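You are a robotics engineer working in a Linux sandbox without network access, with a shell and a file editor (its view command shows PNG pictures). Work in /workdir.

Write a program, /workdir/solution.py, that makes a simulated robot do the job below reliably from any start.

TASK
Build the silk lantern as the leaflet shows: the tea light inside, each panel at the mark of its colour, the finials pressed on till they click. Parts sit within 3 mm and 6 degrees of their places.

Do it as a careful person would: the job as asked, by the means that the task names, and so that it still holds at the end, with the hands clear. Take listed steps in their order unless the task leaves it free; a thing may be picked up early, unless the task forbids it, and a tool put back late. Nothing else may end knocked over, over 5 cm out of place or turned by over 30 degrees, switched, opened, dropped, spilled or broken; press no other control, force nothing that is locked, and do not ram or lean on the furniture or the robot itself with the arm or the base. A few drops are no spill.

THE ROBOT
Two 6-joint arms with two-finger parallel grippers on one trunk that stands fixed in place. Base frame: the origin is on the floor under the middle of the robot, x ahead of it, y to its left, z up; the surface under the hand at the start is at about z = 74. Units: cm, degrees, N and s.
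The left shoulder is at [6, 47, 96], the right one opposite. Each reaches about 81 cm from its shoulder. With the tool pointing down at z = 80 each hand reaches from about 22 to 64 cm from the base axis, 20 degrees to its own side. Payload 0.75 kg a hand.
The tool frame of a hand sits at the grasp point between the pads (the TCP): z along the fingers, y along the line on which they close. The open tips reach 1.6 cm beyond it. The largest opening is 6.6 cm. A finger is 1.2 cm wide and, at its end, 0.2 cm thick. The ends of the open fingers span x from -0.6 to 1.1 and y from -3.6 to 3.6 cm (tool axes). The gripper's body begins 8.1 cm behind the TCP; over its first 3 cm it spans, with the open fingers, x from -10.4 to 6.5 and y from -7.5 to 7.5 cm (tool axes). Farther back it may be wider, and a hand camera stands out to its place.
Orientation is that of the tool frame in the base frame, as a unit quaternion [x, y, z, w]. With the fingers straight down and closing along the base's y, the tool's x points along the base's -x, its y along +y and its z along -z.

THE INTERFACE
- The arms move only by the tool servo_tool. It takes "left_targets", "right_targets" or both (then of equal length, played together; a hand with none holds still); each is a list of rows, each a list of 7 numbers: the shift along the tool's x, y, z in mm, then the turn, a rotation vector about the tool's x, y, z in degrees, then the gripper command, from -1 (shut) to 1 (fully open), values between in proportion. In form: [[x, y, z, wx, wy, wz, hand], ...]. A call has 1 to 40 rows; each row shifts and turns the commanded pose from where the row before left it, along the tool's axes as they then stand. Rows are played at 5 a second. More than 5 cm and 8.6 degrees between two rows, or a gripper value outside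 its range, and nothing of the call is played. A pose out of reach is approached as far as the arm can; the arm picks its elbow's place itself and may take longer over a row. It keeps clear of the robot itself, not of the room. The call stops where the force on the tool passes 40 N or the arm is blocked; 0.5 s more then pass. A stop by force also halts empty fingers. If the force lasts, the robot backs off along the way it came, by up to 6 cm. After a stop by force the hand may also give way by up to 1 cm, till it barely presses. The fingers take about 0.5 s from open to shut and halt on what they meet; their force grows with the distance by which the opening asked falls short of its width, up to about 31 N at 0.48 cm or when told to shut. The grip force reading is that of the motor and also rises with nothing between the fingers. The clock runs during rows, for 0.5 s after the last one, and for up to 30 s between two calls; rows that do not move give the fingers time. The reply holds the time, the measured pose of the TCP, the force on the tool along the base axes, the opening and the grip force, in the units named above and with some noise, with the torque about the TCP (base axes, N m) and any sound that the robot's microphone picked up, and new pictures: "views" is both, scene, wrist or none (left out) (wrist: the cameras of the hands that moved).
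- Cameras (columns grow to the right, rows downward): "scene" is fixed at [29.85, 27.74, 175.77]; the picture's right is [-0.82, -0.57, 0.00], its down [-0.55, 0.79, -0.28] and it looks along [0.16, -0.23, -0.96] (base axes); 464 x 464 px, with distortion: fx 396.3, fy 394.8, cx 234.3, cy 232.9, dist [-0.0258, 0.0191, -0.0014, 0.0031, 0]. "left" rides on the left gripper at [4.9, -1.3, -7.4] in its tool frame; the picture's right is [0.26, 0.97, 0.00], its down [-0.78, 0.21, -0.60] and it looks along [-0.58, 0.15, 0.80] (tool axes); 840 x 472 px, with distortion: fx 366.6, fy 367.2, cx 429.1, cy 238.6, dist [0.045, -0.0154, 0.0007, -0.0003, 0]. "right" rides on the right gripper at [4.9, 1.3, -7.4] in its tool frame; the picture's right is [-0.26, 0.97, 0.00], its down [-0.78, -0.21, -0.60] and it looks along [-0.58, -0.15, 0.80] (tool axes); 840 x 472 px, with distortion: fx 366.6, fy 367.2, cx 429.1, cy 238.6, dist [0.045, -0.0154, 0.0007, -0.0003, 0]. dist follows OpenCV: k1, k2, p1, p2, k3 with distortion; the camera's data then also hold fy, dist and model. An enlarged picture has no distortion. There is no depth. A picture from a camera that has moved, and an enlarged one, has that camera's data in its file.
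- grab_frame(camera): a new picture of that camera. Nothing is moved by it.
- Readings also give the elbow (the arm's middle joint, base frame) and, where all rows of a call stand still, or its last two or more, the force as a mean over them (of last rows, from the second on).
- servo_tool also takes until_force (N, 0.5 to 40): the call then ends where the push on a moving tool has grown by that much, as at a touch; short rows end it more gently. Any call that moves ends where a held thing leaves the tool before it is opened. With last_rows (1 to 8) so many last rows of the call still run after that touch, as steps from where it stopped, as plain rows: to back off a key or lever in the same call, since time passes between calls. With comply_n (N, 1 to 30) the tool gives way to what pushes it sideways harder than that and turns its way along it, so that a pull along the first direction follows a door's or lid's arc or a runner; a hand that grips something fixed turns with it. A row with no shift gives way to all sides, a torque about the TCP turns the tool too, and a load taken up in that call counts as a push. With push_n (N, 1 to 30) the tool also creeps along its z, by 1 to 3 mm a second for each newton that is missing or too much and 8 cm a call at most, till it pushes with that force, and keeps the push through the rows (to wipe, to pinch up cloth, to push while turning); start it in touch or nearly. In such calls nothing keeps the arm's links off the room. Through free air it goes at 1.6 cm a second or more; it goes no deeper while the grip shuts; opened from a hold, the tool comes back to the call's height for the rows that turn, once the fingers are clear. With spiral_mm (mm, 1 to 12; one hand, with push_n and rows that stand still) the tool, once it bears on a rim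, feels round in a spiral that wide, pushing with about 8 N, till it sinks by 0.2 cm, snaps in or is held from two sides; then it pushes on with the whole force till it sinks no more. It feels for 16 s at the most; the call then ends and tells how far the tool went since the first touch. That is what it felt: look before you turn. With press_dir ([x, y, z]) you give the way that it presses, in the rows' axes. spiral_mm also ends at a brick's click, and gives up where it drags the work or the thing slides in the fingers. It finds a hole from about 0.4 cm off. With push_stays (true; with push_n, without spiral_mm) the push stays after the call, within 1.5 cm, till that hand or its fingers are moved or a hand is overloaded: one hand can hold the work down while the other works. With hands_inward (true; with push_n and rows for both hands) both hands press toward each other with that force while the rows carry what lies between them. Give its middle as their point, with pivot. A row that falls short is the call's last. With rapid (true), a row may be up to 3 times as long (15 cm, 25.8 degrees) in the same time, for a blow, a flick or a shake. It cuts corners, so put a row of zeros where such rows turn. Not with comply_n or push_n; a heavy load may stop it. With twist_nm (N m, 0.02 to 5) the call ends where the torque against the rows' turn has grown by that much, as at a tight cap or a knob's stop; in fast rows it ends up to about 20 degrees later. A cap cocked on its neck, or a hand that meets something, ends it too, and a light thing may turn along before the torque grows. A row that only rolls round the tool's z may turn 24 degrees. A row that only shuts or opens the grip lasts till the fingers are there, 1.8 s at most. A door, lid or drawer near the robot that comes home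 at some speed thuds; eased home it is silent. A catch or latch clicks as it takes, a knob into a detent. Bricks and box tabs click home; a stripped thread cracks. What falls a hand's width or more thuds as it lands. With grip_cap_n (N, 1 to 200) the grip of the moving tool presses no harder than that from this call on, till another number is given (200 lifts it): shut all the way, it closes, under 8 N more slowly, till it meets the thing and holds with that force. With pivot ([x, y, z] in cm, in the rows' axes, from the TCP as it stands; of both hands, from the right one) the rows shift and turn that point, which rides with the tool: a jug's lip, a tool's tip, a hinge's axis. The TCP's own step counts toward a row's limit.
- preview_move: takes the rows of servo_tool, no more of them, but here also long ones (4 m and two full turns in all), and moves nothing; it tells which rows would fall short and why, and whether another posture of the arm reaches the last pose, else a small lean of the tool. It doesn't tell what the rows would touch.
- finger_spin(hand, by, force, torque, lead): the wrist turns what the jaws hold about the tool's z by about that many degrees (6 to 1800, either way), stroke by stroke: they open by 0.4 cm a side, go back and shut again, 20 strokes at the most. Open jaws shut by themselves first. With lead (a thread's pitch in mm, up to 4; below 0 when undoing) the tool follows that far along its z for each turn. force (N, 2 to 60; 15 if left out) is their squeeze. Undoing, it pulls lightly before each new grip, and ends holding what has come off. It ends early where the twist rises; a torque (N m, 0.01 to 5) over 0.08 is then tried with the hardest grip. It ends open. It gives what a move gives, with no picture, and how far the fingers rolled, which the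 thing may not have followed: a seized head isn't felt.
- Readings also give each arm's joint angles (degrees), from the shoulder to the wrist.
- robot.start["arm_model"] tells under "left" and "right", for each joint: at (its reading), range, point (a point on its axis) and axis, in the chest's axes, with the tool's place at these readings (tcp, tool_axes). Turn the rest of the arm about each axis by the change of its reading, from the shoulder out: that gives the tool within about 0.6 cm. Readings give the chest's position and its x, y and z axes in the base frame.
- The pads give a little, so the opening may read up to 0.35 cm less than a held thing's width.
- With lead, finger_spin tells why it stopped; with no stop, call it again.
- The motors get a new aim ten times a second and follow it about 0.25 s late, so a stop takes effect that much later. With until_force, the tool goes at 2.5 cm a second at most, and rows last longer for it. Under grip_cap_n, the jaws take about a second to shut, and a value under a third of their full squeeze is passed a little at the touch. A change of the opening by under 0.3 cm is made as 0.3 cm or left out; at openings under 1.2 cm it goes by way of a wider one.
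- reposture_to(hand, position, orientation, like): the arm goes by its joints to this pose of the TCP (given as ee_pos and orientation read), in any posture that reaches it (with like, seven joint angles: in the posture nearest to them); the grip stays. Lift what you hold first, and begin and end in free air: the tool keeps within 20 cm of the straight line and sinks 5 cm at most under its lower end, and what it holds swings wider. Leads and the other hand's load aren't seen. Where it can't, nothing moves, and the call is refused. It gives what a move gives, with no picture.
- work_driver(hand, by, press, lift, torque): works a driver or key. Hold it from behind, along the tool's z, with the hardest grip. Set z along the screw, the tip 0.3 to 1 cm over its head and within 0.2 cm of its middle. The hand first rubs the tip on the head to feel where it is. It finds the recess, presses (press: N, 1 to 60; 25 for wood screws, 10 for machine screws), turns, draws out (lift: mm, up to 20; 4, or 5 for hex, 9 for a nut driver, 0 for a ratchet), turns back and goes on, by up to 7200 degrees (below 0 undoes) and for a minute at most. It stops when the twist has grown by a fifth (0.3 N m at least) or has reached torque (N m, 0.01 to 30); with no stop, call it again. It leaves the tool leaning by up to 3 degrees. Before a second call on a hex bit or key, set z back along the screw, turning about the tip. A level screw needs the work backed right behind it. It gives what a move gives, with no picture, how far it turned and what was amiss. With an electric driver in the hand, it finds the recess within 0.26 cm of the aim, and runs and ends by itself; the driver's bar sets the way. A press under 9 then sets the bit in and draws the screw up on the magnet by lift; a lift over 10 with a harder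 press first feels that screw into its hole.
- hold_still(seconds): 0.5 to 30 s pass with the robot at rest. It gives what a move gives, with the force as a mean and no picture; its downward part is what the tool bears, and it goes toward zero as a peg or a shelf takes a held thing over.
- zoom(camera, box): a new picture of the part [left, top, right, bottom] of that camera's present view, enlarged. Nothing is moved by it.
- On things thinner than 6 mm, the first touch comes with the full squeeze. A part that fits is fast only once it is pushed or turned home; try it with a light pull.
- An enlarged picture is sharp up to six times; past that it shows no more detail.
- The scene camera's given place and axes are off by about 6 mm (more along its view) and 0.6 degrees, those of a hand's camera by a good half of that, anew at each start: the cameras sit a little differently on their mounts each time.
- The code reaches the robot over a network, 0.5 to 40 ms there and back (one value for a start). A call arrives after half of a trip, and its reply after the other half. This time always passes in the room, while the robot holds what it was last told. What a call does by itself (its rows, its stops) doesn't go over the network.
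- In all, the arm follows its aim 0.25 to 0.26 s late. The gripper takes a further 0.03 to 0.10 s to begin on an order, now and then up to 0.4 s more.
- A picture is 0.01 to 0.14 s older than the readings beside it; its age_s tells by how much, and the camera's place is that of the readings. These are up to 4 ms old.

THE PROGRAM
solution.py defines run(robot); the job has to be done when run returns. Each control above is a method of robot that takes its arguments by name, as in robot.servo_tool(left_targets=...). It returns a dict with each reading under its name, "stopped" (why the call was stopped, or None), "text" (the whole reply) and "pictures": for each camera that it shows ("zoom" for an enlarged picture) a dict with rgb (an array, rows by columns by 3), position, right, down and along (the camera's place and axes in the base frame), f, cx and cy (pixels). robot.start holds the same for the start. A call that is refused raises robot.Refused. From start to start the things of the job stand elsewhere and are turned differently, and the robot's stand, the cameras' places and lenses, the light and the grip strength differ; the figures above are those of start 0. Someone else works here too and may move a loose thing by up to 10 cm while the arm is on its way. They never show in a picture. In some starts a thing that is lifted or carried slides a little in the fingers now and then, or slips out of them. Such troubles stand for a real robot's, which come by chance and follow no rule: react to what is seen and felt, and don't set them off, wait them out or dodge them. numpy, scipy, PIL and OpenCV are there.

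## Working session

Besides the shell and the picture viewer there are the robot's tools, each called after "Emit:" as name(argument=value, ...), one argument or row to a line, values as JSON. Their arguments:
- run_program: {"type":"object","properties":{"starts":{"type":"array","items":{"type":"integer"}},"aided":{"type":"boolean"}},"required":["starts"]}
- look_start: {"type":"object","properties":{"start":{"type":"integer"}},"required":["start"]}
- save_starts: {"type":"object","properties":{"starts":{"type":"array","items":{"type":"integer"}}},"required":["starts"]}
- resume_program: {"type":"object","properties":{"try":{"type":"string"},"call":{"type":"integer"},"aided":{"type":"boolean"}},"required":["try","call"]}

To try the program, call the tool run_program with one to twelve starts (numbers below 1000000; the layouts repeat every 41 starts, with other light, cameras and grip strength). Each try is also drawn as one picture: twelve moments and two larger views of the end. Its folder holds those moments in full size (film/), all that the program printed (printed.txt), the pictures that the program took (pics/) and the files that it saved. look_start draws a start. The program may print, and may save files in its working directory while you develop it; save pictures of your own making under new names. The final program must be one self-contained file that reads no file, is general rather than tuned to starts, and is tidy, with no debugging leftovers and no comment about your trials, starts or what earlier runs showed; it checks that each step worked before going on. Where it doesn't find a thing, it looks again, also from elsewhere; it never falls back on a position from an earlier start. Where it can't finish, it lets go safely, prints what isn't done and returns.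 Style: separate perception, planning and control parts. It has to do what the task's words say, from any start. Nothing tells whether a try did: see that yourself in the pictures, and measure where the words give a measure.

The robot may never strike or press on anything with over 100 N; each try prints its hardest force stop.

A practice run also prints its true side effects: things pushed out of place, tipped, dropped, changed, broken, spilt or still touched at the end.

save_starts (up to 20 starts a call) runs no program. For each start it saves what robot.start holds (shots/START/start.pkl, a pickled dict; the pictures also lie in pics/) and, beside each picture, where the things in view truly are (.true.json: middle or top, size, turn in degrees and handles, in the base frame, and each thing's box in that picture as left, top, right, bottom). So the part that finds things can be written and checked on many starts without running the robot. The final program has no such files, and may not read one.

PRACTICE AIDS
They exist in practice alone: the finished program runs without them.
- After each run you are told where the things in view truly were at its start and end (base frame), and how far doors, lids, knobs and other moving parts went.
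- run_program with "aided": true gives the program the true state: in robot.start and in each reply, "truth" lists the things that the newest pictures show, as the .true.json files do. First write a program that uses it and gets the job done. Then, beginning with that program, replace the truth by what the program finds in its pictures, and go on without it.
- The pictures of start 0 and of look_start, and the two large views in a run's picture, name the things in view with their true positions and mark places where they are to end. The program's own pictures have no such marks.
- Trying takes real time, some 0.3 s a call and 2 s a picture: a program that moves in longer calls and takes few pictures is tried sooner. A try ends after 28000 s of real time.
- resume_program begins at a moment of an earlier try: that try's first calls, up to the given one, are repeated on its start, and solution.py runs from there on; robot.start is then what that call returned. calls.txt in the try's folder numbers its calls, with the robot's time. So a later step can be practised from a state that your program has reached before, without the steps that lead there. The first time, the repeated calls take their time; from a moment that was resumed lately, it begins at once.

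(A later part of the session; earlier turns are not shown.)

Emit:
run_program(
  starts=[7223,9001,9002,9003,9004,9006],
  aided=true,
)

```text
start 7223: the program ran to its end; ended at 1494 s after 988 calls; force stops 0; side effects: none; picture: runs/051_start7223/film.png
truly, at the start (base frame, cm): lantern base middle [44.9, 0.0, 80.3], turned 170.0 degrees; grooved post middle [52.7, -18.2, 79.5], turned -83.0 degrees; grooved post middle [59.1, -17.4, 79.5], turned -83.0 degrees; grooved post middle [53.3, -24.2, 79.5], turned -83.0 degrees; grooved post middle [59.8, -23.4, 79.5], turned -83.0 degrees; battery tea light middle [37.2, 27.3, 76.5], turned 80.0 degrees; red silk panel middle [51.4, 21.0, 79.3], turned -95.0 degrees; blue silk panel middle [62.4, 20.0, 79.3], turned -95.0 degrees; black silk panel middle [56.9, 20.5, 79.3], turned -95.0 degrees; yellow silk panel middle [45.9, 21.5, 79.3], turned -95.0 degrees; lantern top frame middle [42.3, -26.9, 76.4], turned -83.0 degrees; gold finial middle [54.5, -29.8, 75.8], turned 97.0 degrees; gold finial middle [58.7, -31.0, 75.8], turned 26.0 degrees; gold finial middle [52.9, -34.1, 75.8], turned 142.0 degrees; gold finial middle [60.8, -34.1, 75.8], turned 97.0 degrees; post board middle [49.0, -26.2, 75.2], turned -83.0 degrees
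truly, at the end (base frame, cm): lantern base middle [38.0, 1.7, 80.3], turned 179.0 degrees; grooved post middle [43.1, 6.5, 80.2], turned -91.0 degrees; grooved post middle [32.9, -3.2, 80.2], turned -2.0 degrees; battery tea light middle [38.0, 1.7, 77.1], turned -100.0 degrees; red silk panel middle [38.1, 6.6, 80.3], turned -1.0 degrees; blue silk panel middle [33.0, 1.7, 80.3], turned -92.0 degrees; black silk panel middle [37.9, -3.4, 80.3], turned -1.0 degrees; lantern top frame middle [38.0, 1.6, 85.3], turned 179.0 degrees; gold finial middle [33.1, 6.8, 86.8], turned 49.0 degrees; gold finial middle [42.9, -3.5, 86.8], turned 82.0 degrees; gold finial middle [43.1, 6.5, 86.8], turned -104.0 degrees; gold finial middle [32.9, -3.2, 86.8], turned 119.0 degrees; post board middle [49.0, -26.2, 75.2], turned -83.0 degrees; panel board middle [51.4, 21.0, 75.3], turned -95.0 degrees
The lantern is built.
calls 988 pictures 243 t 1494.1 real 1788 s, in calls 1585 s

start 9001: the program ran to its end; ended at 2597 s after 1711 calls; force stops 1, the hardest at 41 N; side effects: none; picture: runs/051_start9001/film.png
truly, at the start (base frame, cm): lantern base middle [44.1, 11.6, 80.3], turned 103.0 degrees; grooved post middle [48.8, -5.8, 79.5], turned -89.0 degrees; grooved post middle [55.3, -5.7, 79.5], turned -89.0 degrees; grooved post middle [48.9, -11.8, 79.5], turned -89.0 degrees; grooved post middle [55.4, -11.7, 79.5], turned -89.0 degrees; battery tea light middle [34.7, 27.3, 76.7], turned -136.0 degrees; red silk panel middle [46.7, 35.3, 79.3], turned -84.0 degrees; blue silk panel middle [57.6, 36.4, 79.3], turned -84.0 degrees; black silk panel middle [52.2, 35.8, 79.3], turned -84.0 degrees; yellow silk panel middle [41.2,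 34.7, 79.3], turned -84.0 degrees; lantern top frame middle [37.6, -13.5, 76.4], turned -89.0 degrees; gold finial middle [49.5, -17.5, 75.8], turned 91.0 degrees; gold finial middle [55.3, -17.5, 75.8], turned 91.0 degrees; gold finial middle [47.1, -23.9, 75.8], turned 155.0 degrees; gold finial middle [52.4, -23.2, 75.8], turned 59.0 degrees; panel board middle [46.8, 35.3, 75.3], turned -84.0 degrees
truly, at the end (base frame, cm): lantern base middle [33.9, 6.7, 80.3], turned 90.0 degrees; grooved post middle [38.8, 1.7, 80.2], turned 1.0 degrees; grooved post middle [28.8, 1.7, 80.1], turned -90.0 degrees; grooved post middle [38.9, 11.6, 80.1], turned -91.0 degrees; grooved post middle [28.9, 11.7, 80.2], turned 180.0 degrees; battery tea light middle [33.9, 6.7, 77.1], turned 43.0 degrees; red silk panel middle [38.9, 6.6, 80.3], turned 89.0 degrees; blue silk panel middle [33.9, 11.7, 80.3], turned 0.0 degrees; black silk panel middle [28.9, 6.6, 80.3], turned -90.0 degrees; yellow silk panel middle [33.9, 1.6, 80.3], turned 0.0 degrees; lantern top frame middle [33.8, 6.7, 85.3], turned 0.0 degrees; gold finial middle [38.8, 1.7, 86.8], turned 121.0 degrees; gold finial middle [28.8, 1.7, 86.8], turned 142.0 degrees; gold finial middle [38.9, 11.7, 86.8], turned -86.0 degrees; gold finial middle [28.9, 11.7, 86.8], turned 121.0 degrees; panel board middle [46.7, 35.3, 75.3], turned -84.0 degrees
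Trouble: the base is not where it was
Trouble: out of reach
Trouble: out of reach
Trouble: the yellow panel has moved in the fingers
Trouble: the blue panel has moved in the fingers
Trouble: no way to bring a blue panel to its place
Trouble: out of reach
Trouble: out of reach
The lantern is built.
calls 1711 pictures 428 t 2596.6 real 3089 s, in calls 2757 s

start 9002: the program ran to its end; ended at 2089 s after 1366 calls; force stops 0; side effects: none; picture: runs/051_start9002/film.png
truly, at the start (base frame, cm): lantern base middle [42.9, 5.6, 80.3], turned -20.0 degrees; grooved post middle [54.6, -14.0, 79.5], turned -97.0 degrees; grooved post middle [61.0, -14.8, 79.5], turned -97.0 degrees; grooved post middle [53.8, -19.9, 79.5], turned -97.0 degrees; grooved post middle [60.3, -20.7, 79.5], turned -97.0 degrees; battery tea light middle [38.6, 30.7, 76.7], turned -1.0 degrees; red silk panel middle [50.9, 26.9, 79.3], turned -95.0 degrees; blue silk panel middle [61.9, 26.0, 79.3], turned -95.0 degrees; black silk panel middle [56.4, 26.5, 79.3], turned -95.0 degrees; yellow silk panel middle [45.4, 27.4, 79.3], turned -95.0 degrees; lantern top frame middle [42.4, -20.0, 76.4], turned -97.0 degrees; gold finial middle [53.6, -25.6, 75.8], turned 83.0 degrees; gold finial middle [59.4, -26.4, 75.8], turned 83.0 degrees; gold finial middle [51.1, -31.8, 75.8], turned 49.0 degrees; gold finial middle [58.7, -31.3, 75.8], turned 83.0 degrees; panel board middle [51.0, 26.9, 75.3], turned -95.0 degrees
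truly, at the end (base frame, cm): lantern base middle [38.8, 3.0, 80.3], turned -9.0 degrees; grooved post middle [33.1, -1.1, 80.2], turned -10.0 degrees; grooved post middle [34.8, 8.7, 80.1], turned -99.0 degrees; grooved post middle [43.0, -2.7, 80.1], turned -11.0 degrees; battery tea light middle [38.8, 3.0, 77.1], turned -48.0 degrees; red silk panel middle [38.1, -1.9, 80.3], turned -9.0 degrees; blue silk panel middle [43.8, 2.1, 80.3], turned -100.0 degrees; lantern top frame middle [38.9, 3.0, 85.3], turned 170.0 degrees; gold finial middle [34.7, 8.8, 86.8], turned -149.0 degrees; gold finial middle [33.1, -1.1, 86.8], turned 105.0 degrees; gold finial middle [44.6, 7.1, 86.8], turned 149.0 degrees; gold finial middle [43.0, -2.7, 86.8], turned 117.0 degrees; panel board middle [50.6, 27.0, 75.3], turned -94.0 degrees; post board middle [49.1, -20.8, 75.2], turned -97.0 degrees
Trouble: out of reach
Trouble: out of reach
Trouble: the yellow panel is not to be made out in the fingers
Trouble: the yellow panel has moved in the fingers
Trouble: out of reach
Trouble: no way to bring a red panel to its place
Trouble: out of reach
Trouble: out of reach
The lantern is built.
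calls 1366 pictures 327 t 2088.6 real 2358 s, in calls 2082 s

start 9003: the program ran to its end; ended at 1983 s after 1303 calls; force stops 0; side effects: none; picture: runs/051_start9003/film.png
truly, at the start (base frame, cm): lantern base middle [54.5, 9.4, 80.3], turned -137.0 degrees; grooved post middle [54.5, -8.0, 79.5], turned -90.0 degrees; grooved post middle [61.0, -8.0, 79.5], turned -90.0 degrees; grooved post middle [54.5, -14.0, 79.5], turned -90.0 degrees; grooved post middle [61.0, -14.0, 79.5], turned -90.0 degrees; battery tea light middle [35.0, 32.8, 76.5], turned 114.0 degrees; red silk panel middle [50.4, 32.7, 79.3], turned -107.0 degrees; blue silk panel middle [60.9, 29.4, 79.3], turned -107.0 degrees; black silk panel middle [55.7, 31.1, 79.3], turned -107.0 degrees; yellow silk panel middle [45.2, 34.3, 79.3], turned -107.0 degrees; lantern top frame middle [43.2, -15.5, 76.4], turned -90.0 degrees; gold finial middle [55.0, -19.7, 75.8], turned 90.0 degrees; gold finial middle [63.4, -21.3, 75.8], turned -166.0 degrees; gold finial middle [54.4, -28.9, 74.9], turned 177.0 degrees; gold finial middle [62.9, -28.7, 74.9], turned -160.0 degrees; panel board middle [50.6, 32.6, 75.3], turned -107.0 degrees
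truly, at the end (base frame, cm): lantern base middle [37.9, 4.2, 80.3], turned 175.0 degrees; grooved post middle [33.4, 9.7, 80.1], turned 175.0 degrees; grooved post middle [32.4, -0.2, 80.1], turned -5.0 degrees; grooved post middle [43.3, 8.7, 80.1], turned 87.0 degrees; grooved post middle [42.4, -1.2, 80.1], turned -5.0 degrees; battery tea light middle [37.9, 4.3, 77.1], turned -153.0 degrees; red silk panel middle [38.4, 9.2, 80.3], turned -6.0 degrees; blue silk panel middle [32.9, 4.7, 80.3], turned 84.0 degrees; black silk panel middle [37.4, -0.7, 80.3], turned 174.0 degrees; yellow silk panel middle [42.9, 3.8, 80.3], turned -96.0 degrees; lantern top frame middle [37.9, 4.3, 85.3], turned -6.0 degrees; gold finial middle [43.4, 8.7, 86.8], turned 73.0 degrees; gold finial middle [33.4, 9.7, 86.8], turned -67.0 degrees; gold finial middle [42.4, -1.2, 86.8], turned -151.0 degrees; gold finial middle [32.5, -0.3, 86.8], turned 38.0 degrees; panel board middle [50.4, 32.7, 75.3], turned -107.0 degrees
Trouble: out of reach
Trouble: the yellow panel has moved in the fingers
Trouble: no clear way
Trouble: out of reach
Trouble: out of reach
Trouble: the finial is not where it was
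The lantern is built.
calls 1303 pictures 296 t 1982.9 real 2332 s, in calls 2070 s

start 9004: the program ran to its end; ended at 2153 s after 1491 calls; force stops 0; side effects: none; picture: runs/051_start9004/film.png
truly, at the start (base frame, cm): lantern base middle [48.4, 12.1, 80.3], turned 97.0 degrees; grooved post middle [46.6, -4.4, 79.5], turned -96.0 degrees; grooved post middle [53.0, -5.2, 79.5], turned -96.0 degrees; grooved post middle [45.9, -10.4, 79.5], turned -96.0 degrees; grooved post middle [52.4, -11.1, 79.5], turned -96.0 degrees; battery tea light middle [28.4, 33.6, 76.7], turned -125.0 degrees; red silk panel middle [40.9, 31.8, 79.3], turned -88.0 degrees; blue silk panel middle [51.9, 32.2, 79.3], turned -88.0 degrees; black silk panel middle [46.4, 32.0, 79.3], turned -88.0 degrees; yellow silk panel middle [35.4, 31.7, 79.3], turned -88.0 degrees; lantern top frame middle [34.5, -10.6, 76.4], turned -96.0 degrees; gold finial middle [45.8, -16.1, 75.8], turned 84.0 degrees; gold finial middle [51.5, -16.8, 75.8], turned 84.0 degrees; gold finial middle [45.2, -21.1, 75.8], turned 84.0 degrees; gold finial middle [50.6, -19.9, 75.8], turned -174.0 degrees; panel board middle [41.1, 31.9, 75.3], turned -88.0 degrees
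truly, at the end (base frame, cm): lantern base middle [29.2, 10.8, 80.3], turned -170.0 degrees; grooved post middle [33.3, 16.6, 80.1], turned -79.0 degrees; grooved post middle [35.0, 6.7, 80.1], turned -79.0 degrees; grooved post middle [23.5, 14.9, 80.1], turned 10.0 degrees; battery tea light middle [29.2, 10.9, 77.1], turned 43.0 degrees; red silk panel middle [28.4, 15.7, 80.3], turned 9.0 degrees; black silk panel middle [30.1, 5.8, 80.3], turned 10.0 degrees; yellow silk panel middle [34.2, 11.6, 80.3], turned -81.0 degrees; lantern top frame middle [29.2, 10.8, 85.3], turned -171.0 degrees; gold finial middle [35.0, 6.7, 86.8], turned -137.0 degrees; gold finial middle [25.1, 5.0, 86.8], turned 126.0 degrees; gold finial middle [33.3, 16.6, 86.8], turned 91.0 degrees; gold finial middle [23.5, 14.9, 86.8], turned -149.0 degrees; panel board middle [40.9, 31.9, 75.3], turned -88.0 degrees; post board middle [41.1, -11.4, 75.2], turned -96.0 degrees
Trouble: the part has met something
Trouble: the post has moved in the fingers
Trouble: the yellow panel is not to be made out in the fingers
Trouble: the yellow panel has moved in the fingers
Trouble: the base is not where it was
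Trouble: the base is not where it was
Trouble: the blue panel is not where it was
Trouble: out of reach
Trouble: the part has met something
The lantern is built.
calls 1491 pictures 358 t 2153.4 real 2614 s, in calls 2325 s

start 9006: the program ran to its end; ended at 2221 s after 1428 calls; force stops 1, the hardest at 40 N; side effects: none; picture: runs/051_start9006/film.png
truly, at the start (base frame, cm): lantern base middle [54.3, 10.8, 80.3], turned -77.0 degrees; grooved post middle [55.8, -7.8, 79.5], turned -101.0 degrees; grooved post middle [62.2, -9.1, 79.5], turned -101.0 degrees; grooved post middle [54.6, -13.7, 79.5], turned -101.0 degrees; grooved post middle [61.0, -15.0, 79.5], turned -101.0 degrees; battery tea light middle [34.7, 36.9, 76.3], turned 99.0 degrees; red silk panel middle [51.4, 33.1, 79.3], turned -78.0 degrees; blue silk panel middle [62.2, 35.5, 79.3], turned -78.0 degrees; black silk panel middle [56.8, 34.3, 79.3], turned -78.0 degrees; yellow silk panel middle [46.0, 31.9, 79.3], turned -78.0 degrees; lantern top frame middle [43.2, -12.9, 76.4], turned -101.0 degrees; gold finial middle [54.0, -19.4, 75.8], turned 79.0 degrees; gold finial middle [58.6, -18.6, 75.8], turned 151.0 degrees; gold finial middle [52.6, -22.8, 75.8], turned 12.0 degrees; gold finial middle [60.2, -27.7, 75.8], turned -86.0 degrees; panel board middle [51.5, 33.1, 75.3], turned -78.0 degrees
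truly, at the end (base frame, cm): lantern base middle [39.3, 10.2, 80.3], turned -63.0 degrees; grooved post middle [46.0, 8.0, 80.1], turned -64.0 degrees; grooved post middle [37.1, 3.4, 80.2], turned -64.0 degrees; grooved post middle [41.5, 16.9, 80.2], turned 117.0 degrees; grooved post middle [32.6, 12.4, 80.1], turned -63.0 degrees; battery tea light middle [39.3, 10.2, 77.1], turned -90.0 degrees; red silk panel middle [34.9, 8.0, 80.3], turned -63.0 degrees; black silk panel middle [43.7, 12.5, 80.3], turned 117.0 degrees; yellow silk panel middle [37.0, 14.6, 80.3], turned 27.0 degrees; lantern top frame middle [39.3, 10.2, 85.3], turned -153.0 degrees; gold finial middle [32.5, 12.3, 86.8], turned -179.0 degrees; gold finial middle [37.1, 3.4, 86.8], turned 178.0 degrees; gold finial middle [46.0, 8.0, 86.8], turned -14.0 degrees; gold finial middle [41.4, 16.9, 86.8], turned -127.0 degrees; panel board middle [51.4, 33.1, 75.3], turned -78.0 degrees; post board middle [49.9, -14.3, 75.2], turned -101.0 degrees
Trouble: the base is not where it was
Trouble: the yellow panel has moved in the fingers
Trouble: the yellow panel is not to be made out in the fingers
Trouble: the black panel is not to be made out in the fingers
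Trouble: the blue panel is not to be made out in the fingers
The lantern is built.
calls 1426 pictures 351 t 2221.5 real 2569 s, in calls 2291 s
```

```bash
cd /workdir && for r in runs/051_*; do echo "== $r"; grep -E "SLIPPED|REGAINED|TROUBLE|Traceback|Error" $r/notes.txt | cut -c1-200; done
```

```text
== runs/051_start7223
== runs/051_start9001
64 t160.2 SLIPPED tea light 25 0 [0.6  0.   2.15] [ 0.43  0.   -0.9 ]
93 t200.2 TROUBLE the base is not where it was
191 t378.9 SLIPPED post -30 0 [0.33 0.   8.98] [ 0.13  0.   -0.99]
197 t392.1 TROUBLE out of reach
279 t536.1 SLIPPED post -18 0 [0.37 0.   8.86] [ 0.2   0.   -0.98]
286 t560.1 TROUBLE out of reach
508 t929.9 SLIPPED yellow panel 35 0.6 [-1.87  0.    8.81] [ 0.57  0.   -0.82]
513 t948.6 REGAINED [ 60.   0.   0.  85.   0.   0. 110.   0.   0. 120. 144.   0.   0.] [-1.87  0.05  8.87] [ 0.57 -0.02 -0.82]
513 t948.6 TROUBLE the yellow panel has moved in the fingers
576 t1053.8 SLIPPED red panel -14 0 [-1.92  0.    9.22] [-0.25  0.   -0.97]
791 t1308.0 SLIPPED black panel -25 0 [-2.03  0.    9.13] [-0.43  0.   -0.91]
937 t1471.2 SLIPPED blue panel -45 1.2 [-3.6   0.    8.94] [-0.71  0.   -0.7 ]
943 t1488.8 REGAINED [ 60. 261.   0.   0.  69. 256.  80. 103. 262.   0.  51.   0.   0.] [-3.49 -0.03  9.03] [-0.71  0.01 -0.7 ]
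943 t1488.8 TROUBLE the blue panel has moved in the fingers
947 t1505.8 TROUBLE no way to bring a blue panel to its place
1318 t1956.5 SLIPPED top frame 14 0 [0.48 5.1  0.77] [ 0.24  0.   -0.97]
1423 t2143.4 SLIPPED finial 30 0 [0.24 0.   1.94] [-0.04  0.   -1.  ]
1429 t2156.6 TROUBLE out of reach
1508 t2280.9 SLIPPED finial 20 0 [0.28 0.   1.91] [-0.  0. -1.]
1514 t2298.6 TROUBLE out of reach
== runs/051_start9002
63 t149.9 SLIPPED tea light -25 0 [-0.17  0.    2.47] [-0.42  0.   -0.91]
66 t162.7 TROUBLE out of reach
152 t301.3 SLIPPED post -30 0 [0.28 0.   8.6 ] [ 0.14  0.   -0.99]
158 t315.9 TROUBLE out of reach
247 t462.1 SLIPPED post 18 0 [0.71 0.   8.6 ] [ 0.64  0.   -0.77]
427 t709.8 SLIPPED yellow panel 45 1.2 [-2.24  0.    8.7 ] [ 0.71  0.   -0.71]
433 t728.8 TROUBLE the yellow panel is not to be made out in the fingers
439 t754.8 REGAINED [ 60. 149.  86. 151. 151.   0.   0.   0. 153. 150. 112.   0. 149.] [-2.23  0.    8.61] [ 0.71 -0.01 -0.7 ]
439 t754.8 TROUBLE the yellow panel has moved in the fingers
537 t876.9 SLIPPED red panel -25 0 [0.29 0.   9.11] [ 0.09  0.   -1.  ]
543 t896.6 TROUBLE out of reach
548 t917.9 TROUBLE no way to bring a red panel to its place
642 t1058.0 SLIPPED black panel -14 0 [-1.86  0.    9.12] [-0.24  0.   -0.97]
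720 t1153.3 SLIPPED blue panel 35 0.6 [1.5  0.   8.48] [ 0.82  0.   -0.57]
821 t1302.0 SLIPPED top frame 14 0 [ 0.54 -5.1   0.74] [ 0.24  0.   -0.97]
983 t1549.4 SLIPPED finial 30 0 [0.33 0.   1.98] [-0.04  0.   -1.  ]
989 t1562.2 TROUBLE out of reach
1075 t1693.2 SLIPPED finial 20 0 [0.27 0.   1.97] [-0.  0. -1.]
1081 t1710.4 TROUBLE out of reach
== runs/051_start9003
118 t249.2 SLIPPED post 30 0 [0.9  0.   8.57] [ 0.61  0.   -0.79]
211 t407.5 SLIPPED post -18 0 [0.4  0.   8.31] [ 0.2   0.   -0.98]
218 t428.9 TROUBLE out of reach
414 t739.1 SLIPPED yellow panel 35 0.6 [-1.92  0.    8.92] [ 0.42  0.   -0.91]
420 t757.5 REGAINED [ 60.   0.   0.   0.   0.   0.   0.   0.   0.   0.   0.   0. 129.] [-1.18  0.04  9.08] [ 0.42  0.04 -0.91]
420 t757.5 TROUBLE the yellow panel has moved in the fingers
503 t867.4 SLIPPED red panel 14 0 [-1.47  0.    9.04] [ 0.24  0.   -0.97]
671 t1058.5 SLIPPED black panel 25 0 [-1.05  0.    8.67] [ 0.71  0.   -0.7 ]
756 t1149.8 TROUBLE no clear way
827 t1253.2 SLIPPED top frame -14 0 [0.05 5.1  0.89] [-0.24  0.   -0.97]
850 t1290.5 TROUBLE out of reach
896 t1398.3 SLIPPED finial 30 0 [0.13 0.   1.93] [-0.04  0.   -1.  ]
902 t1410.3 TROUBLE out of reach
1008 t1560.4 TROUBLE the finial is not where it was
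== runs/051_start9004
83 t210.2 SLIPPED tea light -25 0 [-0.19  0.    2.54] [-0.42  0.   -0.91]
106 t239.1 TROUBLE the part has met something
167 t330.5 SLIPPED post 30 0 [0.86 0.   8.19] [ 0.87  0.   -0.5 ]
173 t347.4 REGAINED [640. 659. 277. 658. 659.   0. 278. 316. 282. 311. 659. 598. 659.] [0.8  0.   8.12] [ 0.87  0.01 -0.5 ]
173 t347.4 TROUBLE the post has moved in the fingers
291 t514.2 SLIPPED post 18 0 [0.94 0.   8.34] [ 0.75  0.   -0.67]
444 t697.5 SLIPPED yellow panel 45 1.2 [-2.26  0.    8.73] [ 0.71  0.   -0.71]
450 t716.6 TROUBLE the yellow panel is not to be made out in the fingers
456 t743.0 REGAINED [ 60. 161. 156. 163.   0.   0.   0. 161.   0. 159. 125.   0.   0.] [-2.24  0.01  8.64] [ 0.7  -0.02 -0.71]
456 t743.0 TROUBLE the yellow panel has moved in the fingers
503 t814.2 TROUBLE the base is not where it was
761 t1082.2 TROUBLE the base is not where it was
855 t1206.1 SLIPPED red panel -25 0 [-2.01  0.    9.14] [-0.42  0.   -0.91]
917 t1299.0 SLIPPED black panel 14 0 [-1.48  0.    9.06] [ 0.24  0.   -0.97]
1000 t1398.2 TROUBLE the blue panel is not where it was
1070 t1507.3 SLIPPED top frame 14 0 [0.71 5.1  0.47] [ 0.4   0.   -0.92]
1177 t1696.0 SLIPPED finial 30 0 [-0.18  0.    2.01] [-0.25  0.   -0.97]
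1183 t1711.7 TROUBLE out of reach
1256 t1838.1 SLIPPED finial -20 0 [-0.52  0.    1.76] [-0.65  0.   -0.76]
1271 t1868.4 TROUBLE the part has met something
== runs/051_start9006
88 t218.2 SLIPPED tea light 25 0 [0.4  0.   2.19] [ 0.43  0.   -0.9 ]
90 t226.9 TROUBLE the base is not where it was
186 t401.4 SLIPPED post 30 0 [0.79 0.   8.61] [ 0.61  0.   -0.79]
258 t525.2 SLIPPED post 18 0 [0.79 0.   8.5 ] [ 0.64  0.   -0.77]
479 t844.4 SLIPPED yellow panel 45 1.2 [-2.37  0.    8.7 ] [ 0.71  0.   -0.71]
484 t859.1 REGAINED [60.  0.  0. 87.  0. 85.  0.  0.  0. 97.  0.  0.  0.] [-2.38 -0.04  8.62] [ 0.71  0.02 -0.7 ]
484 t859.1 TROUBLE the yellow panel has moved in the fingers
533 t931.3 TROUBLE the yellow panel is not to be made out in the fingers
652 t1079.2 SLIPPED red panel -25 0 [-2.19  0.    9.12] [-0.42  0.   -0.91]
731 t1174.9 SLIPPED black panel 14 0 [-1.48  0.    8.97] [ 0.24  0.   -0.97]
736 t1185.7 TROUBLE the black panel is not to be made out in the fingers
789 t1273.7 SLIPPED blue panel 35 0.6 [-1.8  0.   8.5] [ 0.82  0.   -0.57]
795 t1299.6 TROUBLE the blue panel is not to be made out in the fingers
1006 t1566.6 SLIPPED top frame 14 0 [0.69 5.1  0.5 ] [ 0.57  0.   -0.82]
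1206 t1926.0 SLIPPED finial -20 0 [-0.62  0.    1.81] [-0.79  0.   -0.62]
```

```bash
cd /workdir && sed -n '/t743.0 TROUBLE/,/t1206.1 SLIPPED/p' runs/051_start9004/notes.txt | grep -vE " home | reach | fit | down " | cut -c1-190 | head -150
```

```text
456 t743.0 TROUBLE the yellow panel has moved in the fingers
456 t743.0 CHECKPOINT 
456 t743.0 PLAN yellow panel [32.52 13.94 95.66] left tilt 44.64 [-2.24  0.01  8.64] 0 2.82
456 t743.0 watch [26.23  3.78 90.96] [ 0.61  0.68 -0.41]
484 t788.0 thread [-0.3  0.1 -1.1 -0.3 -0.2  0.4] [ 1.2 -0.3  2.6] 3.1
485 t788.9 thread [-0.1 -0.5 -3.4 -0.3 -0.1  0.5] [-0.1  0.6  1.9] 3.1
488 t791.5 entered [ 0.1 -0.9 -9.  -0.5 -0.3 -0.6] [ 0.73 -0.13  2.66]
488 t791.5 short 0.0
496 t802.1 lowered [ 1.  -2.7 11.2 -0.2 -0.2  0.6] [-5.7   6.33 17.59]
503 t814.2 TROUBLE the base is not where it was
503 t814.2 CHECKPOINT 
511 t836.0 search 0 [] []
511 t836.0 PLAN yellow panel [ 34.37  44.   100.96] left tilt 48.93 [-2.26  0.03  8.52] 0 4.84
511 t836.0 watch [40.15  1.77 97.81] [-0.36  0.67 -0.65]
528 t860.5 thread [-0.4 -0.8  1.3  0.1  0.   0.1] [ 0.4 -0.4  4.4] 2.9
529 t861.4 thread [ 0.3 -1.7  0.7 -0.1 -0.1  0.2] [ 1.1 -0.8  5. ] 2.9
530 t862.3 thread [ 0.4 -2.6 -0.6 -0.3 -0.2  0.2] [ 0.4 -0.6  6.1] 2.9
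531 t863.3 thread [ 0.7 -2.9 -1.3 -0.4 -0.2  0.3] [ 1.1 -1.2  6.3] 2.9
532 t864.2 thread [ 0.9 -3.6 -1.8 -0.6 -0.3  0.3] [ 2.3 -2.1  6.5] 2.9
553 t882.8 thread [ 0.  -0.9  1.4 -1.2 -0.8  0.4] [ 3.3 -6.4  6.9] 6.3
554 t883.8 thread [ 0.3 -0.8  1.4 -1.2 -0.8  0.5] [ 2.3 -6.5  6.7] 6.3
555 t884.7 thread [ 0.6 -1.4  1.3 -1.5 -1.   0.4] [ 1.  -5.5  7.7] 6.3
556 t885.6 thread [ 0.6 -1.7  1.  -1.7 -1.   0.4] [ 2.5 -5.2  9. ] 6.3
557 t886.5 thread [ 0.9 -2.4  0.  -1.9 -1.1  0.5] [ 2.4 -4.4  8.7] 6.3
587 t913.3 thread [ 0.2 -1.1  1.9 -0.9 -0.5 -0.4] [ 2.5 -5.5  5.5] 4.5
588 t914.2 thread [ 0.9 -1.4  1.8 -1.  -0.7 -0.5] [ 1.1 -3.1  7.5] 4.5
589 t915.2 thread [ 1.  -1.9  1.  -1.3 -0.8 -0.3] [ 3.  -6.5  8.2] 4.5
590 t916.1 thread [ 1.4 -2.6  0.5 -1.5 -0.8 -0.2] [ 1.3 -5.3  9.8] 4.5
591 t917.8 watch [32.94  0.93 89.8 ] [ 0.05  0.96 -0.28]
627 t965.2 LAG [ 0.27  0.03  0.22 -1.17  0.28  1.29] [0. 0. 0. 0. 0. 0.] [ 5.3 -5.  -1.8]
653 t986.5 thread [ 0.2  0.3  1.9 -0.6 -0.9  0.5] [ 0.5 -1.9 10.1] 9.7
654 t987.4 thread [ 0.4 -0.1  1.7 -0.8 -1.   0.5] [-0.5 -1.1 11.9] 9.7
655 t988.4 thread [ 1.2 -0.6  1.5 -0.9 -1.1  0.6] [-2.   1.8 14.4] 9.7
693 t1021.7 thread [ 0.2 -0.7  1.9 -1.2 -0.9  0.4] [-0.1 -2.2  8.1] 6.9
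694 t1022.6 thread [ 0.2 -0.7  1.8 -1.4 -0.9  0.5] [ 0.9 -3.3  9.4] 6.9
695 t1023.5 thread [ 0.3 -0.9  1.7 -1.6 -0.9  0.6] [0.  0.4 9.2] 6.9
696 t1024.5 thread [ 1.  -1.2  1.6 -1.7 -1.   0.7] [ 0.   1.6 11.5] 6.9
718 t1044.5 LAG [-0.14  0.13 -0.47  1.29 -0.08 -1.64] [0. 0. 0. 0. 0. 0.] [ 0.6 -0.4 -3.3]
755 t1074.7 thread [ 0.4 -0.8  2.2 -1.9 -1.2 -0.1] [-0.1 -4.8  8.8] 6.1
756 t1075.6 thread [ 0.3 -0.1  0.5 -1.9 -1.2 -0.1] [ 0.4 -5.   8.1] 6.1
757 t1076.5 thread [ 0.6 -0.  -3.3 -1.9 -1.3 -0.2] [ 2.2 -5.   7.3] 6.1
761 t1082.2 TROUBLE the base is not where it was
761 t1082.2 CHECKPOINT 
768 t1100.8 search 0 [] []
768 t1100.8 PLAN yellow panel [ 34.62  43.73 102.23] left tilt 55.14 [-2.36  0.01  8.31] 0 6.64
768 t1100.8 watch [25.55  5.03 98.79] [ 0.4   0.54 -0.74]
815 t1154.0 thread [-0.1 -0.3 -1.6 -0.2  0.2 -0. ] [1.6 0.  2.2] 3.0
816 t1154.9 thread [-0.3 -0.2 -3.4 -0.2  0.2 -0. ] [ 0.6 -1.4  3.2] 3.0
819 t1157.5 entered [ 0.3 -0.7 -8.4 -0.2  0.3 -0.2] [ 0.8  -0.86  2.88]
819 t1157.5 short 2.5
826 t1165.9 lowered [-0.2  2.7 56.4  6.4 -1.5  1.7] [-1.26 -4.41 19.68]
835 t1175.4 lowered [-0.3  0.  27.5  0.8  0.1  1. ] [-5.31  6.67 12.85]
840 t1180.0 lowered [ 1.2 -0.3 26.6  0.2  0.2  1.3] [-7.96  9.29 15.12]
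845 t1185.9 RESULT False yellow panel [0.76 1.46 0.4 ] []
845 t1185.9 CHECKPOINT 
845 t1185.9 PLAN red panel [40.51 32.07 79.31] left tilt -0.0 [-1.7   0.    9.15] 0 0.18
848 t1197.4 drift [-0.04  0.    0.01] [0.  0.2 0. ]
850 t1200.0 drift [-0.04 -0.01  0.01] [0.  0.1 0. ]
854 t1204.3 gap 0.2
854 t1204.3 held [ 0.9 -0.4 -1.   0.1  0.1 -0. ]
855 t1206.1 SLIPPED red panel -25 0 [-2.01  0.    9.14] [-0.42  0.   -0.91]
```

```bash
cd /workdir && grep -n -i "stop" runs/051_start9001/notes.txt runs/051_start9006/notes.txt | cut -c1-250 | head; grep -n -i "stop" runs/051_start9001/calls.txt runs/051_start9006/calls.txt | cut -c1-250 | head
```

```text
runs/051_start9001/notes.txt:421:461 t871.3 STOPPED stopped in row 3 (right hand): it sank and bears again, or is held from two sides; the commanded pose is now the measured one
runs/051_start9001/notes.txt:1445:1161 t1746.5 STOPPED stopped in row 5 (left hand): the force on the tool changed by as much as was asked; the commanded pose now lies on the row's line, as far along as the tool got
runs/051_start9001/notes.txt:1456:1168 t1754.7 STOPPED stopped in row 5 (left hand): the force on the tool passed its limit at 41 N (the readings are from after the stop); the commanded pose is now the measured one
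runs/051_start9001/notes.txt:2083:1687 t2551.0 STOPPED stopped in row 3 (right hand): it sank and bears again, or is held from two sides; the commanded pose is now the measured one
runs/051_start9006/notes.txt:1407:1263 t2001.3 STOPPED stopped in row 3 (right hand): it sank and bears again, or is held from two sides; the commanded pose is now the measured one
runs/051_start9006/notes.txt:1578:1397 t2165.4 STOPPED stopped in row 2 (right hand): the force on the tool passed its limit at 40 N (the readings are from after the stop); the commanded pose is now the measured one
```

```bash
cd /workdir && sed -n 1,300p src/f_planning.py
```

```text
# =============================================================================
# Planning
# =============================================================================

class Trouble(Exception):
    """A step did not go as planned."""


DOWN = np.diag([-1., 1, -1])


def grasp(point, tilt, depth):
    """A tool pose that closes along a thing's y, with `point` on the pads, `depth` from their tips.

    A positive tilt puts the camera on the hand's high side.
    """
    rotation = turn(EY * tilt * DEG) @ DOWN
    return pose_of(point - rotation @ (Gripper.PAD_MIDDLE, 0, Gripper.TIP - depth), rotation)


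def backed(pose, distance):
    """A tool pose drawn back along the fingers."""
    return pose @ pose_of(-EZ * distance)


def raised(poses, height):
    return pose_of(EZ * height) @ poses


def both_ways(*tilts):
    return sorted({*tilts, *(-tilt for tilt in tilts)})


# Per kind of part: its width in the grip, the opening to take it with, the squeeze that it bears,
# the lift that frees it, how far above its seat it first meets the lantern, the play that it has there,
# and its grasps with what each costs in sight or in risk when the part is put in.
Handling = namedtuple("Handling", "width opening squeeze lift entry play grasps")
FIRM = 200
HANDLING = {
    "base": Handling(.6, 2.6, FIRM, 1., 0, 0,
                     [(flat_pose(ROD_SPOT, ROD_SPOT, 0, k * np.pi / 4) @ grasp(EZ * z, tilt, .6), z / 4)
                      for z in (9, 12.2) for k in range(8) for tilt in (-25, 0, 15, 30, 45)]),
    "light": Handling(3.8, 5.4, 12, 1.5, PLATE_TOP - RECESS, .08,
                      [(grasp(EZ * 1.4, tilt, .55), 0) for tilt in both_ways(0, 10, 20, 30, 45, 90)]),
    "post": Handling(2.2, 4.2, FIRM, 1.5, ROD_TOP - SEAT, .06,
                     [(grasp(EZ * 8.2, tilt, .9), max(0, -8 - tilt, tilt - 20) / 15)
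                      for tilt in both_ways(0, 8, 15, 22, 30, 38, 46, 54, 62, 90)]),
    "panel": Handling(.3, 2.4, FIRM, 2.5, SEAT + POST_HEIGHT - PLATE_TOP, .04,
                      [(grasp(np.array([x, 0, 8.3]), tilt, .8), (x + 2) / 5 + max(0, -tilt) / 20)
                       for x in (-2, -1, 0, 1, 2) for tilt in both_ways(0, 10, 20, 30, 40)]),
    "frame": Handling(3.0, 4.4, FIRM, 1.5, ROD_TOP - SEAT - POST_HEIGHT, .06,
                      [(grasp(np.array([0, y, z]), tilt, depth), abs(tilt) / 20 + risk)
                       for z, depth, risk in ((0, .8, 0), (.45, .35, 5))
                       for y in (5.1, -5.1) for tilt in both_ways(0, 10, 20, 30)]),
    "finial": Handling(1.8, 3.2, FIRM, 1.5, ROD_TOP - SEAT - POST_HEIGHT - FRAME_THICK, .06,
                       [(grasp(EZ * .9, tilt, .65 - min(abs(tilt), 80) / 300), max(0, tilt + 20) / 30)
                        for tilt in both_ways(0, 10, 20, 32, 45, 65, 90, 110)]
                       + [(spin(EX, side * np.pi / 2) @ grasp(EY * side * FINIAL_HEIGHT / 2, 0, .4), 0)
                          for side in (1, -1)])}
HOVER, APPROACH = 4.5, 2.5
# Poses at which the lower edge of the shut finger tips bears on the top of a finial.
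PRESSES = np.array([grasp(EZ * FINIAL_HEIGHT, tilt, 0) @ pose_of(EX * .4 * np.sign(tilt))
                    for tilt in both_ways(0, 10, 20, 32)])


class Obstacles:
    """Solid boxes and a floor, for measuring how much room is left around a set of balls."""

    # The robot's own deck and the columns of its arms.
    DECK_EDGE = np.array([17.8, 83.3])
    ROBOT = np.array([((0, 0, DECK_EDGE[1] - 20), (DECK_EDGE[0], 70, 20)),
                      ((6, 47, 96), (9, 9, 13)), ((6, -47, 96), (9, 9, 13))])

    def __init__(self, solids):
        solids = [*solids, (self.ROBOT, np.eye(4))]
        frames = np.array([pose @ pose_of(centre) for boxes, pose in solids for centre, _ in boxes])
        self.centres, self.axes = frames[:, :3, 3], frames[:, :3, :3]
        self.halves = np.array([half for boxes, _ in solids for _, half in boxes])

    def room(self, balls, pose, floor=TABLE):
        points, radii = carry(pose, balls[:, :3]), balls[:, 3]
        low, high = points.min(axis=0) - 4, points.max(axis=0) + 4
        extent = np.einsum("nij,nj->ni", np.abs(self.axes), self.halves)
        near = np.all((self.centres + extent > low) & (self.centres - extent < high), axis=1)
        outside = np.abs((points - self.centres[near, None]) @ self.axes[near]) - self.halves[near, None]
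        distances = norm(np.maximum(outside, 0), axis=2) + np.minimum(outside.max(axis=2), 0)
        return min(np.min(distances - radii, initial=3), np.min(points[:, 2] - radii) - floor)


# One carry: the arm, the turn under which the thing is taken, the grasp, the pose to bring it to,
# which of the goals that is (None for a stop on the way), and the cost of all that is still to do.
Leg = namedtuple("Leg", "limb variant grasp target goal cost")


class Planner:
    """Chooses where to look from, how to take and bring the parts, and the ways between."""

    RELAY, TRAIL = 4., 24.
    # Strain counts for more at a seat, which may turn out to be a little farther off than it seemed.
    CARE = 2.
    # The farthest that a panel may be left to slide down its grooves.
    SLIDE = 4.
    CLEAR_HEIGHT = TABLE + 15.5

    def __init__(self, scene, eyes):
        self.scene, self.eyes = scene, eyes
        self.stands, self.blocked, self.setbacks, self.bad_sites, self.homes, self.lane = {}, {}, [], [], {}, []

    def shun(self, tool):
        """Notes a tool pose at which something went wrong, so that others are tried first."""
        self.setbacks = [*self.setbacks[-5:], tool]

    @staticmethod
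    def strain(limb, tools):
        """Grows as the joints near their limits, the arm is stretched or the hand nears the robot's deck."""
        margin = limb.kinematics.margin(limb.joints_for(tools))
        spare = np.maximum(limb.kinematics.SPAN - norm(limb.kinematics.wrist(tools), axis=-1), 0)
        beyond = np.maximum(tools[..., ::2, :] @ Gripper.BACK.T - Obstacles.DECK_EDGE[:, None], 0)
        off_deck = norm(beyond, axis=-2).min(axis=-1)
        return np.where((margin > 0) & (off_deck > 3),
                        np.exp(-np.abs(margin) / (7 * DEG)) + 3 * np.exp(-spare / .9) + np.exp(3 - off_deck), np.inf)

    def effort(self, limb, tools, rise, care=1.):
        """The cost of working at tool poses, from which the hand has to rise and to draw back."""
        tilt = np.arccos(np.clip(-tools[..., 2, 2], -1, 1))
        cost, down = np.full(tilt.shape, np.inf), tilt < 63.5 * DEG
        tools = tools[down]
        cost[down] = (tilt[down] / (30 * DEG)) ** 2 + care * np.max(
            [self.strain(limb, poses) for poses in (tools, raised(tools, rise), backed(tools, HOVER))], axis=0)
        for setback in self.setbacks:
            cost[down] += 2 * np.exp(-np.sum(((tools - setback) * (2, 2, 2, .5)) ** 2, axis=(1, 2)))
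        return cost

    @staticmethod
    def hand_fits(obstacles, tool, opening, rise, floor=TABLE, least=0.):
        balls = Gripper.balls(opening)
        poses = [tool, *(backed(tool, back) for back in (1.5, 3, HOVER)),
                 *(raised(tool, height) for height in np.arange(rise, 0, -2.5))]
        return all(obstacles.room(balls, pose, floor) > least for pose in poses)

    def footing(self, thing, tools, opening):
        """A cost for grasps whose finger tips come down lower than a board, but not over bare table."""
        tips = np.array([(Gripper.PAD_MIDDLE, side * (opening / 2 + .1), Gripper.TIP) for side in (1, -1)])
        tips = tips @ tools[..., :3, :3].swapaxes(-1, -2) + tools[..., None, :3, 3]
        room = self.eyes.read_cells(self.room_on_table(thing, 1)[1], tips)
        return np.sum((tips[..., 2] < TABLE + BOARD_THICK + .2) * np.exp(-room / .5), axis=-1)

    # ---- Carrying -------------------------------------------------------------------------------

    def room_on_table(self, but, rim=5):
        """For each cell of the table, the distance to the nearest one that may not be bare."""
        cells, bare = table_grid(self.eyes.CELL), self.eyes.bare_table()
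        outlines = [(carry(thing.pose(), thing.shape.point), thing is but)
                    for thing in self.scene.known() if thing.parent is None]
        outlines += [(carry(rack, box_balls(*RACK, 30, 0)[:, :3]), False) for rack in self.lane]
        for points, freed in sorted(outlines, key=lambda outline: not outline[1]):
            hull = cv2.convexHull(np.round((points[:, 1::-1] - cells[0, 0, 1::-1]) / self.eyes.CELL).astype(np.int32))
            cv2.fillConvexPoly(bare, hull, int(freed))
            if freed:
                cv2.polylines(bare, [hull], True, 1, rim)
        return cells, cv2.distanceTransform(np.pad(bare, 1), cv2.DIST_L2, 5)[1:-1, 1:-1] * self.eyes.CELL

    def stops(self, thing, lean=0):
        """Poses on the bare table at which a thing can be set down to be taken anew, or leaning by so many degrees."""
        (cells, room), shape = self.room_on_table(thing), thing.shape
        on_its_side = abs((thing.origin if self.scene.holder(thing) else thing.pose())[2, 2]) < .75
        half = np.abs(shape.point[:, :2]).max()
        points = cells[room > 2 + (shape.radius if on_its_side or lean else half * 1.4)]
        reaches = np.array([norm((points - limb.kinematics.shoulder)[:, :2], axis=1)
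                            for limb in self.scene.limbs.values()])
        near = points[np.argsort(np.abs(reaches.min(axis=0) - 47) + .15 * norm(points - thing.centre(), axis=1))]
        shared = points[np.argsort(reaches.max(axis=0))]
        points = np.vstack([near[distinct(near, 7, 12)], shared[distinct(shared, 4, 6)]])
        spots = [flat_pose(*point, yaw * DEG) for point in points[:4] for yaw in range(0, 360, 45)]
        if lean:
            return [spot @ pose_of(EZ * half * np.sin(lean * DEG)) @ spin(EY, lean * DEG) for spot in spots]
        stops = [flat_pose(*point, yaw * DEG) for point in points for yaw in ((0,) if shape.round else (0, 30, 60))]
        if on_its_side:
            stops += [spot @ lying(shape.height, HANDLING[thing.kind].width / 2) for spot in spots]
        return stops + (self.scene.rails if thing is self.scene.frame else [])

    @staticmethod
    def headroom(thing):
        """How high over its seat a part is clear of the lantern."""
        return max(HANDLING[thing.kind].entry + APPROACH, ROD_TOP + 1 - SEATS[thing.kind][0][2, 3])

    def lift(self, thing):
        """How far a part has to be lifted to come free."""
        return self.headroom(thing) if thing.parent is self.scene.base else HANDLING[thing.kind].lift

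    @staticmethod
    def present_grasp(thing):
        """Which of its grasps comes nearest to how a part is held."""
        return np.argmin([norm(each - inverse(thing.local)) for each, _ in HANDLING[thing.kind].grasps])

    def carrying(self, thing, goals, short=0.):
        """The next leg of the best way to bring a thing to one of the goal poses, or to so much above it."""
        scene, handling, symmetries = self.scene, HANDLING[thing.kind], thing.shape.symmetries
        limbs, holder = list(scene.limbs.values()), scene.holder(thing)
        grasps, handicaps = map(list, zip(*handling.grasps))
        if holder:
            grasps.append(inverse(thing.local))
            handicaps.append(handicaps[self.present_grasp(thing)])
        places = np.array([thing.pose(), *goals, *([] if thing.kind == "panel" else self.stops(thing))])
        is_goal = (np.arange(len(places)) > 0) & (np.arange(len(places)) <= len(goals))
        rises, cares = np.where(is_goal, self.headroom(thing), handling.lift), np.where(is_goal, self.CARE, 1)
        rises[0] = self.lift(thing)
        tools = (places[:, None] @ symmetries)[:, :, None] @ np.array(grasps)
        costs = np.array([[self.effort(limb, *place) for place in zip(tools, rises, cares)] for limb in limbs])
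        costs[:, is_goal] += handicaps
        # Fingers that shut up or down a slope tip the part over as they meet it.
        costs[:, 0] += self.footing(thing, tools[0], handling.opening) + 4 * np.abs(tools[0, ..., 2, 1])
        floors = np.minimum((thing.shape.point @ places[:, 2, :3].T).min(axis=0) + places[:, 2, 3], TABLE + BOARD_THICK)
        if holder:
            costs[..., -1][[limb is not holder for limb in limbs]] = costs[:, 0] = np.inf
            costs[limbs.index(holder), 0, 0, -1] = 0
        obstacles, cleared = Obstacles(scene.solids(but=(thing, *limbs))), set()
        while True:
            least = costs.min(axis=2)
            legs = (least[:, :, None] + least[:, None]).transpose(1, 2, 0, 3).reshape(len(places), len(places), -1)
            to_go, prices = np.where(is_goal, 0, np.inf), legs.min(axis=2)
            for _ in range(2):
                to_go = np.where(is_goal, 0, self.RELAY + np.min(prices + to_go, axis=1))
            to_go[0] = np.inf
            cost, here, ends = np.min(prices[0] + to_go), 0, []
            if not np.isfinite(cost):
                if holder and thing.kind == "panel" and not short:
                    return self.carrying(thing, goals, self.SLIDE)
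                raise Trouble(f"no way to bring the {thing.name} to its place")
            while not is_goal[here]:
                there = np.argmin(prices[here] + to_go)
                arm, hold = divmod(legs[here, there].argmin(), len(grasps))
                ends += [(arm, place, costs[arm, place, :, hold].argmin(), hold) for place in (here, there)]
                here = there
            for end in ends[bool(holder):]:
                _, place, variant, hold = end
                present = bool(holder) and hold == len(grasps) - 1
                if end not in cleared and not self.hand_fits(
                        obstacles, raised(tools[place, variant, hold], short), handling.opening,
                        rises[place] - short, floors[place], -.3 * present):
                    costs[:, place, variant, hold] = np.inf
                    break
                cleared.add(end)
            else:
                (arm, _, variant, hold), (_, place, turned, _) = ends[:2]
                return Leg(limbs[arm], symmetries[variant], grasps[hold], places[place] @ symmetries[turned],
                           place - 1 if is_goal[place] else None, cost)

    def release_height(self, thing, goal):
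        """How high over its seat a held part is let go. A panel that is held askew slides down the rest by itself."""
        obstacles, tool = Obstacles(self.scene.resting_solids()), goal @ inverse(thing.local)
        return next((height for height in np.arange(0, self.SLIDE, .5) if thing.kind != "panel" or self.hand_fits(
            obstacles, raised(tool, height), HANDLING["panel"].opening, 0, TABLE, -.3 * (height == 0))), self.SLIDE)

    def pressing(self, finial):
        """The arm and the pose, in a finial's frame, with which to press on it."""
        limbs, holds = list(self.scene.limbs.values()), (finial.shape.symmetries[:, None] @ PRESSES).reshape(-1, 4, 4)
        tools, obstacles = finial.pose() @ holds, Obstacles(self.scene.solids(but=(finial, *limbs)))
        costs = np.array([self.effort(limb, tools, APPROACH) for limb in limbs])
        for arm, hold in zip(*np.unravel_index(np.argsort(costs, axis=None), costs.shape)):
            if np.isfinite(costs[arm, hold]) and self.hand_fits(obstacles, tools[hold], 0, APPROACH):
                return limbs[arm], holds[hold]
        raise Trouble("no way to press on the finial")

    # ---- The place of the base ------------------------------------------------------------------

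    def blocked_holds(self, thing, holds):
        """Infinite for each hold at which the hand would meet the lantern as it stands in this part's step."""
        if thing.kind not in self.blocked:
            scene, seat = self.scene, SEATS[thing.kind][0]
            shapes = {each.kind: each.shape for each in scene.things}
            solids = [(shapes[kind].boxes, each) for kind in STEPS[1:STEPS.index(thing.kind) + 1]
                      for each in SEATS[kind] if each is not seat]
            lantern = Obstacles([(boxes, raised(shifted(pose, 60 * EX), TABLE))
                                 for boxes, pose in [(scene.base.shape.boxes, np.eye(4)), *solids]])
            self.blocked[thing.kind] = np.where(
                [[self.hand_fits(lantern, tool, HANDLING[thing.kind].opening, self.headroom(thing)) for tool in tools]
                 for tools in raised(shifted(seat, 60 * EX), TABLE) @ holds], 0, np.inf)
        return self.blocked[thing.kind]

    def awkwardness(self, bases, jobs):
        """For poses of the base, what it would cost to do some jobs: a part, its seat and a weight each."""
        total, limbs = np.zeros(len(bases)), list(self.scene.limbs.values())
        for thing, seat, weight in jobs:
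            handling, symmetries = HANDLING[thing.kind], thing.shape.symmetries
            grasps, handicaps = map(np.array, zip(*handling.grasps))
            holds = symmetries[::2 if thing.shape.round else 1, None] @ grasps
            picks = np.array([self.effort(limb, thing.pose() @ holds, handling.lift).min(axis=0) for limb in limbs])
            if self.scene.holder(thing):
                picks[:] = np.inf
                picks[limbs.index(self.scene.holder(thing)), self.present_grasp(thing)] = 0
            if thing.kind != "panel":
                picks = np.minimum(picks, picks.min(axis=1, keepdims=True) + self.RELAY)
            if thing.kind not in ("panel", "frame"):
                picks = np.minimum(picks, picks.min() + 1.5 * self.RELAY)
            goals, extras = bases @ seat, self.blocked_holds(thing, holds) + handicaps
            tools = goals[:, None, None] @ holds
            puts = np.array([np.min(self.effort(limb, tools, self.headroom(thing), self.CARE) + extras, axis=1)
```

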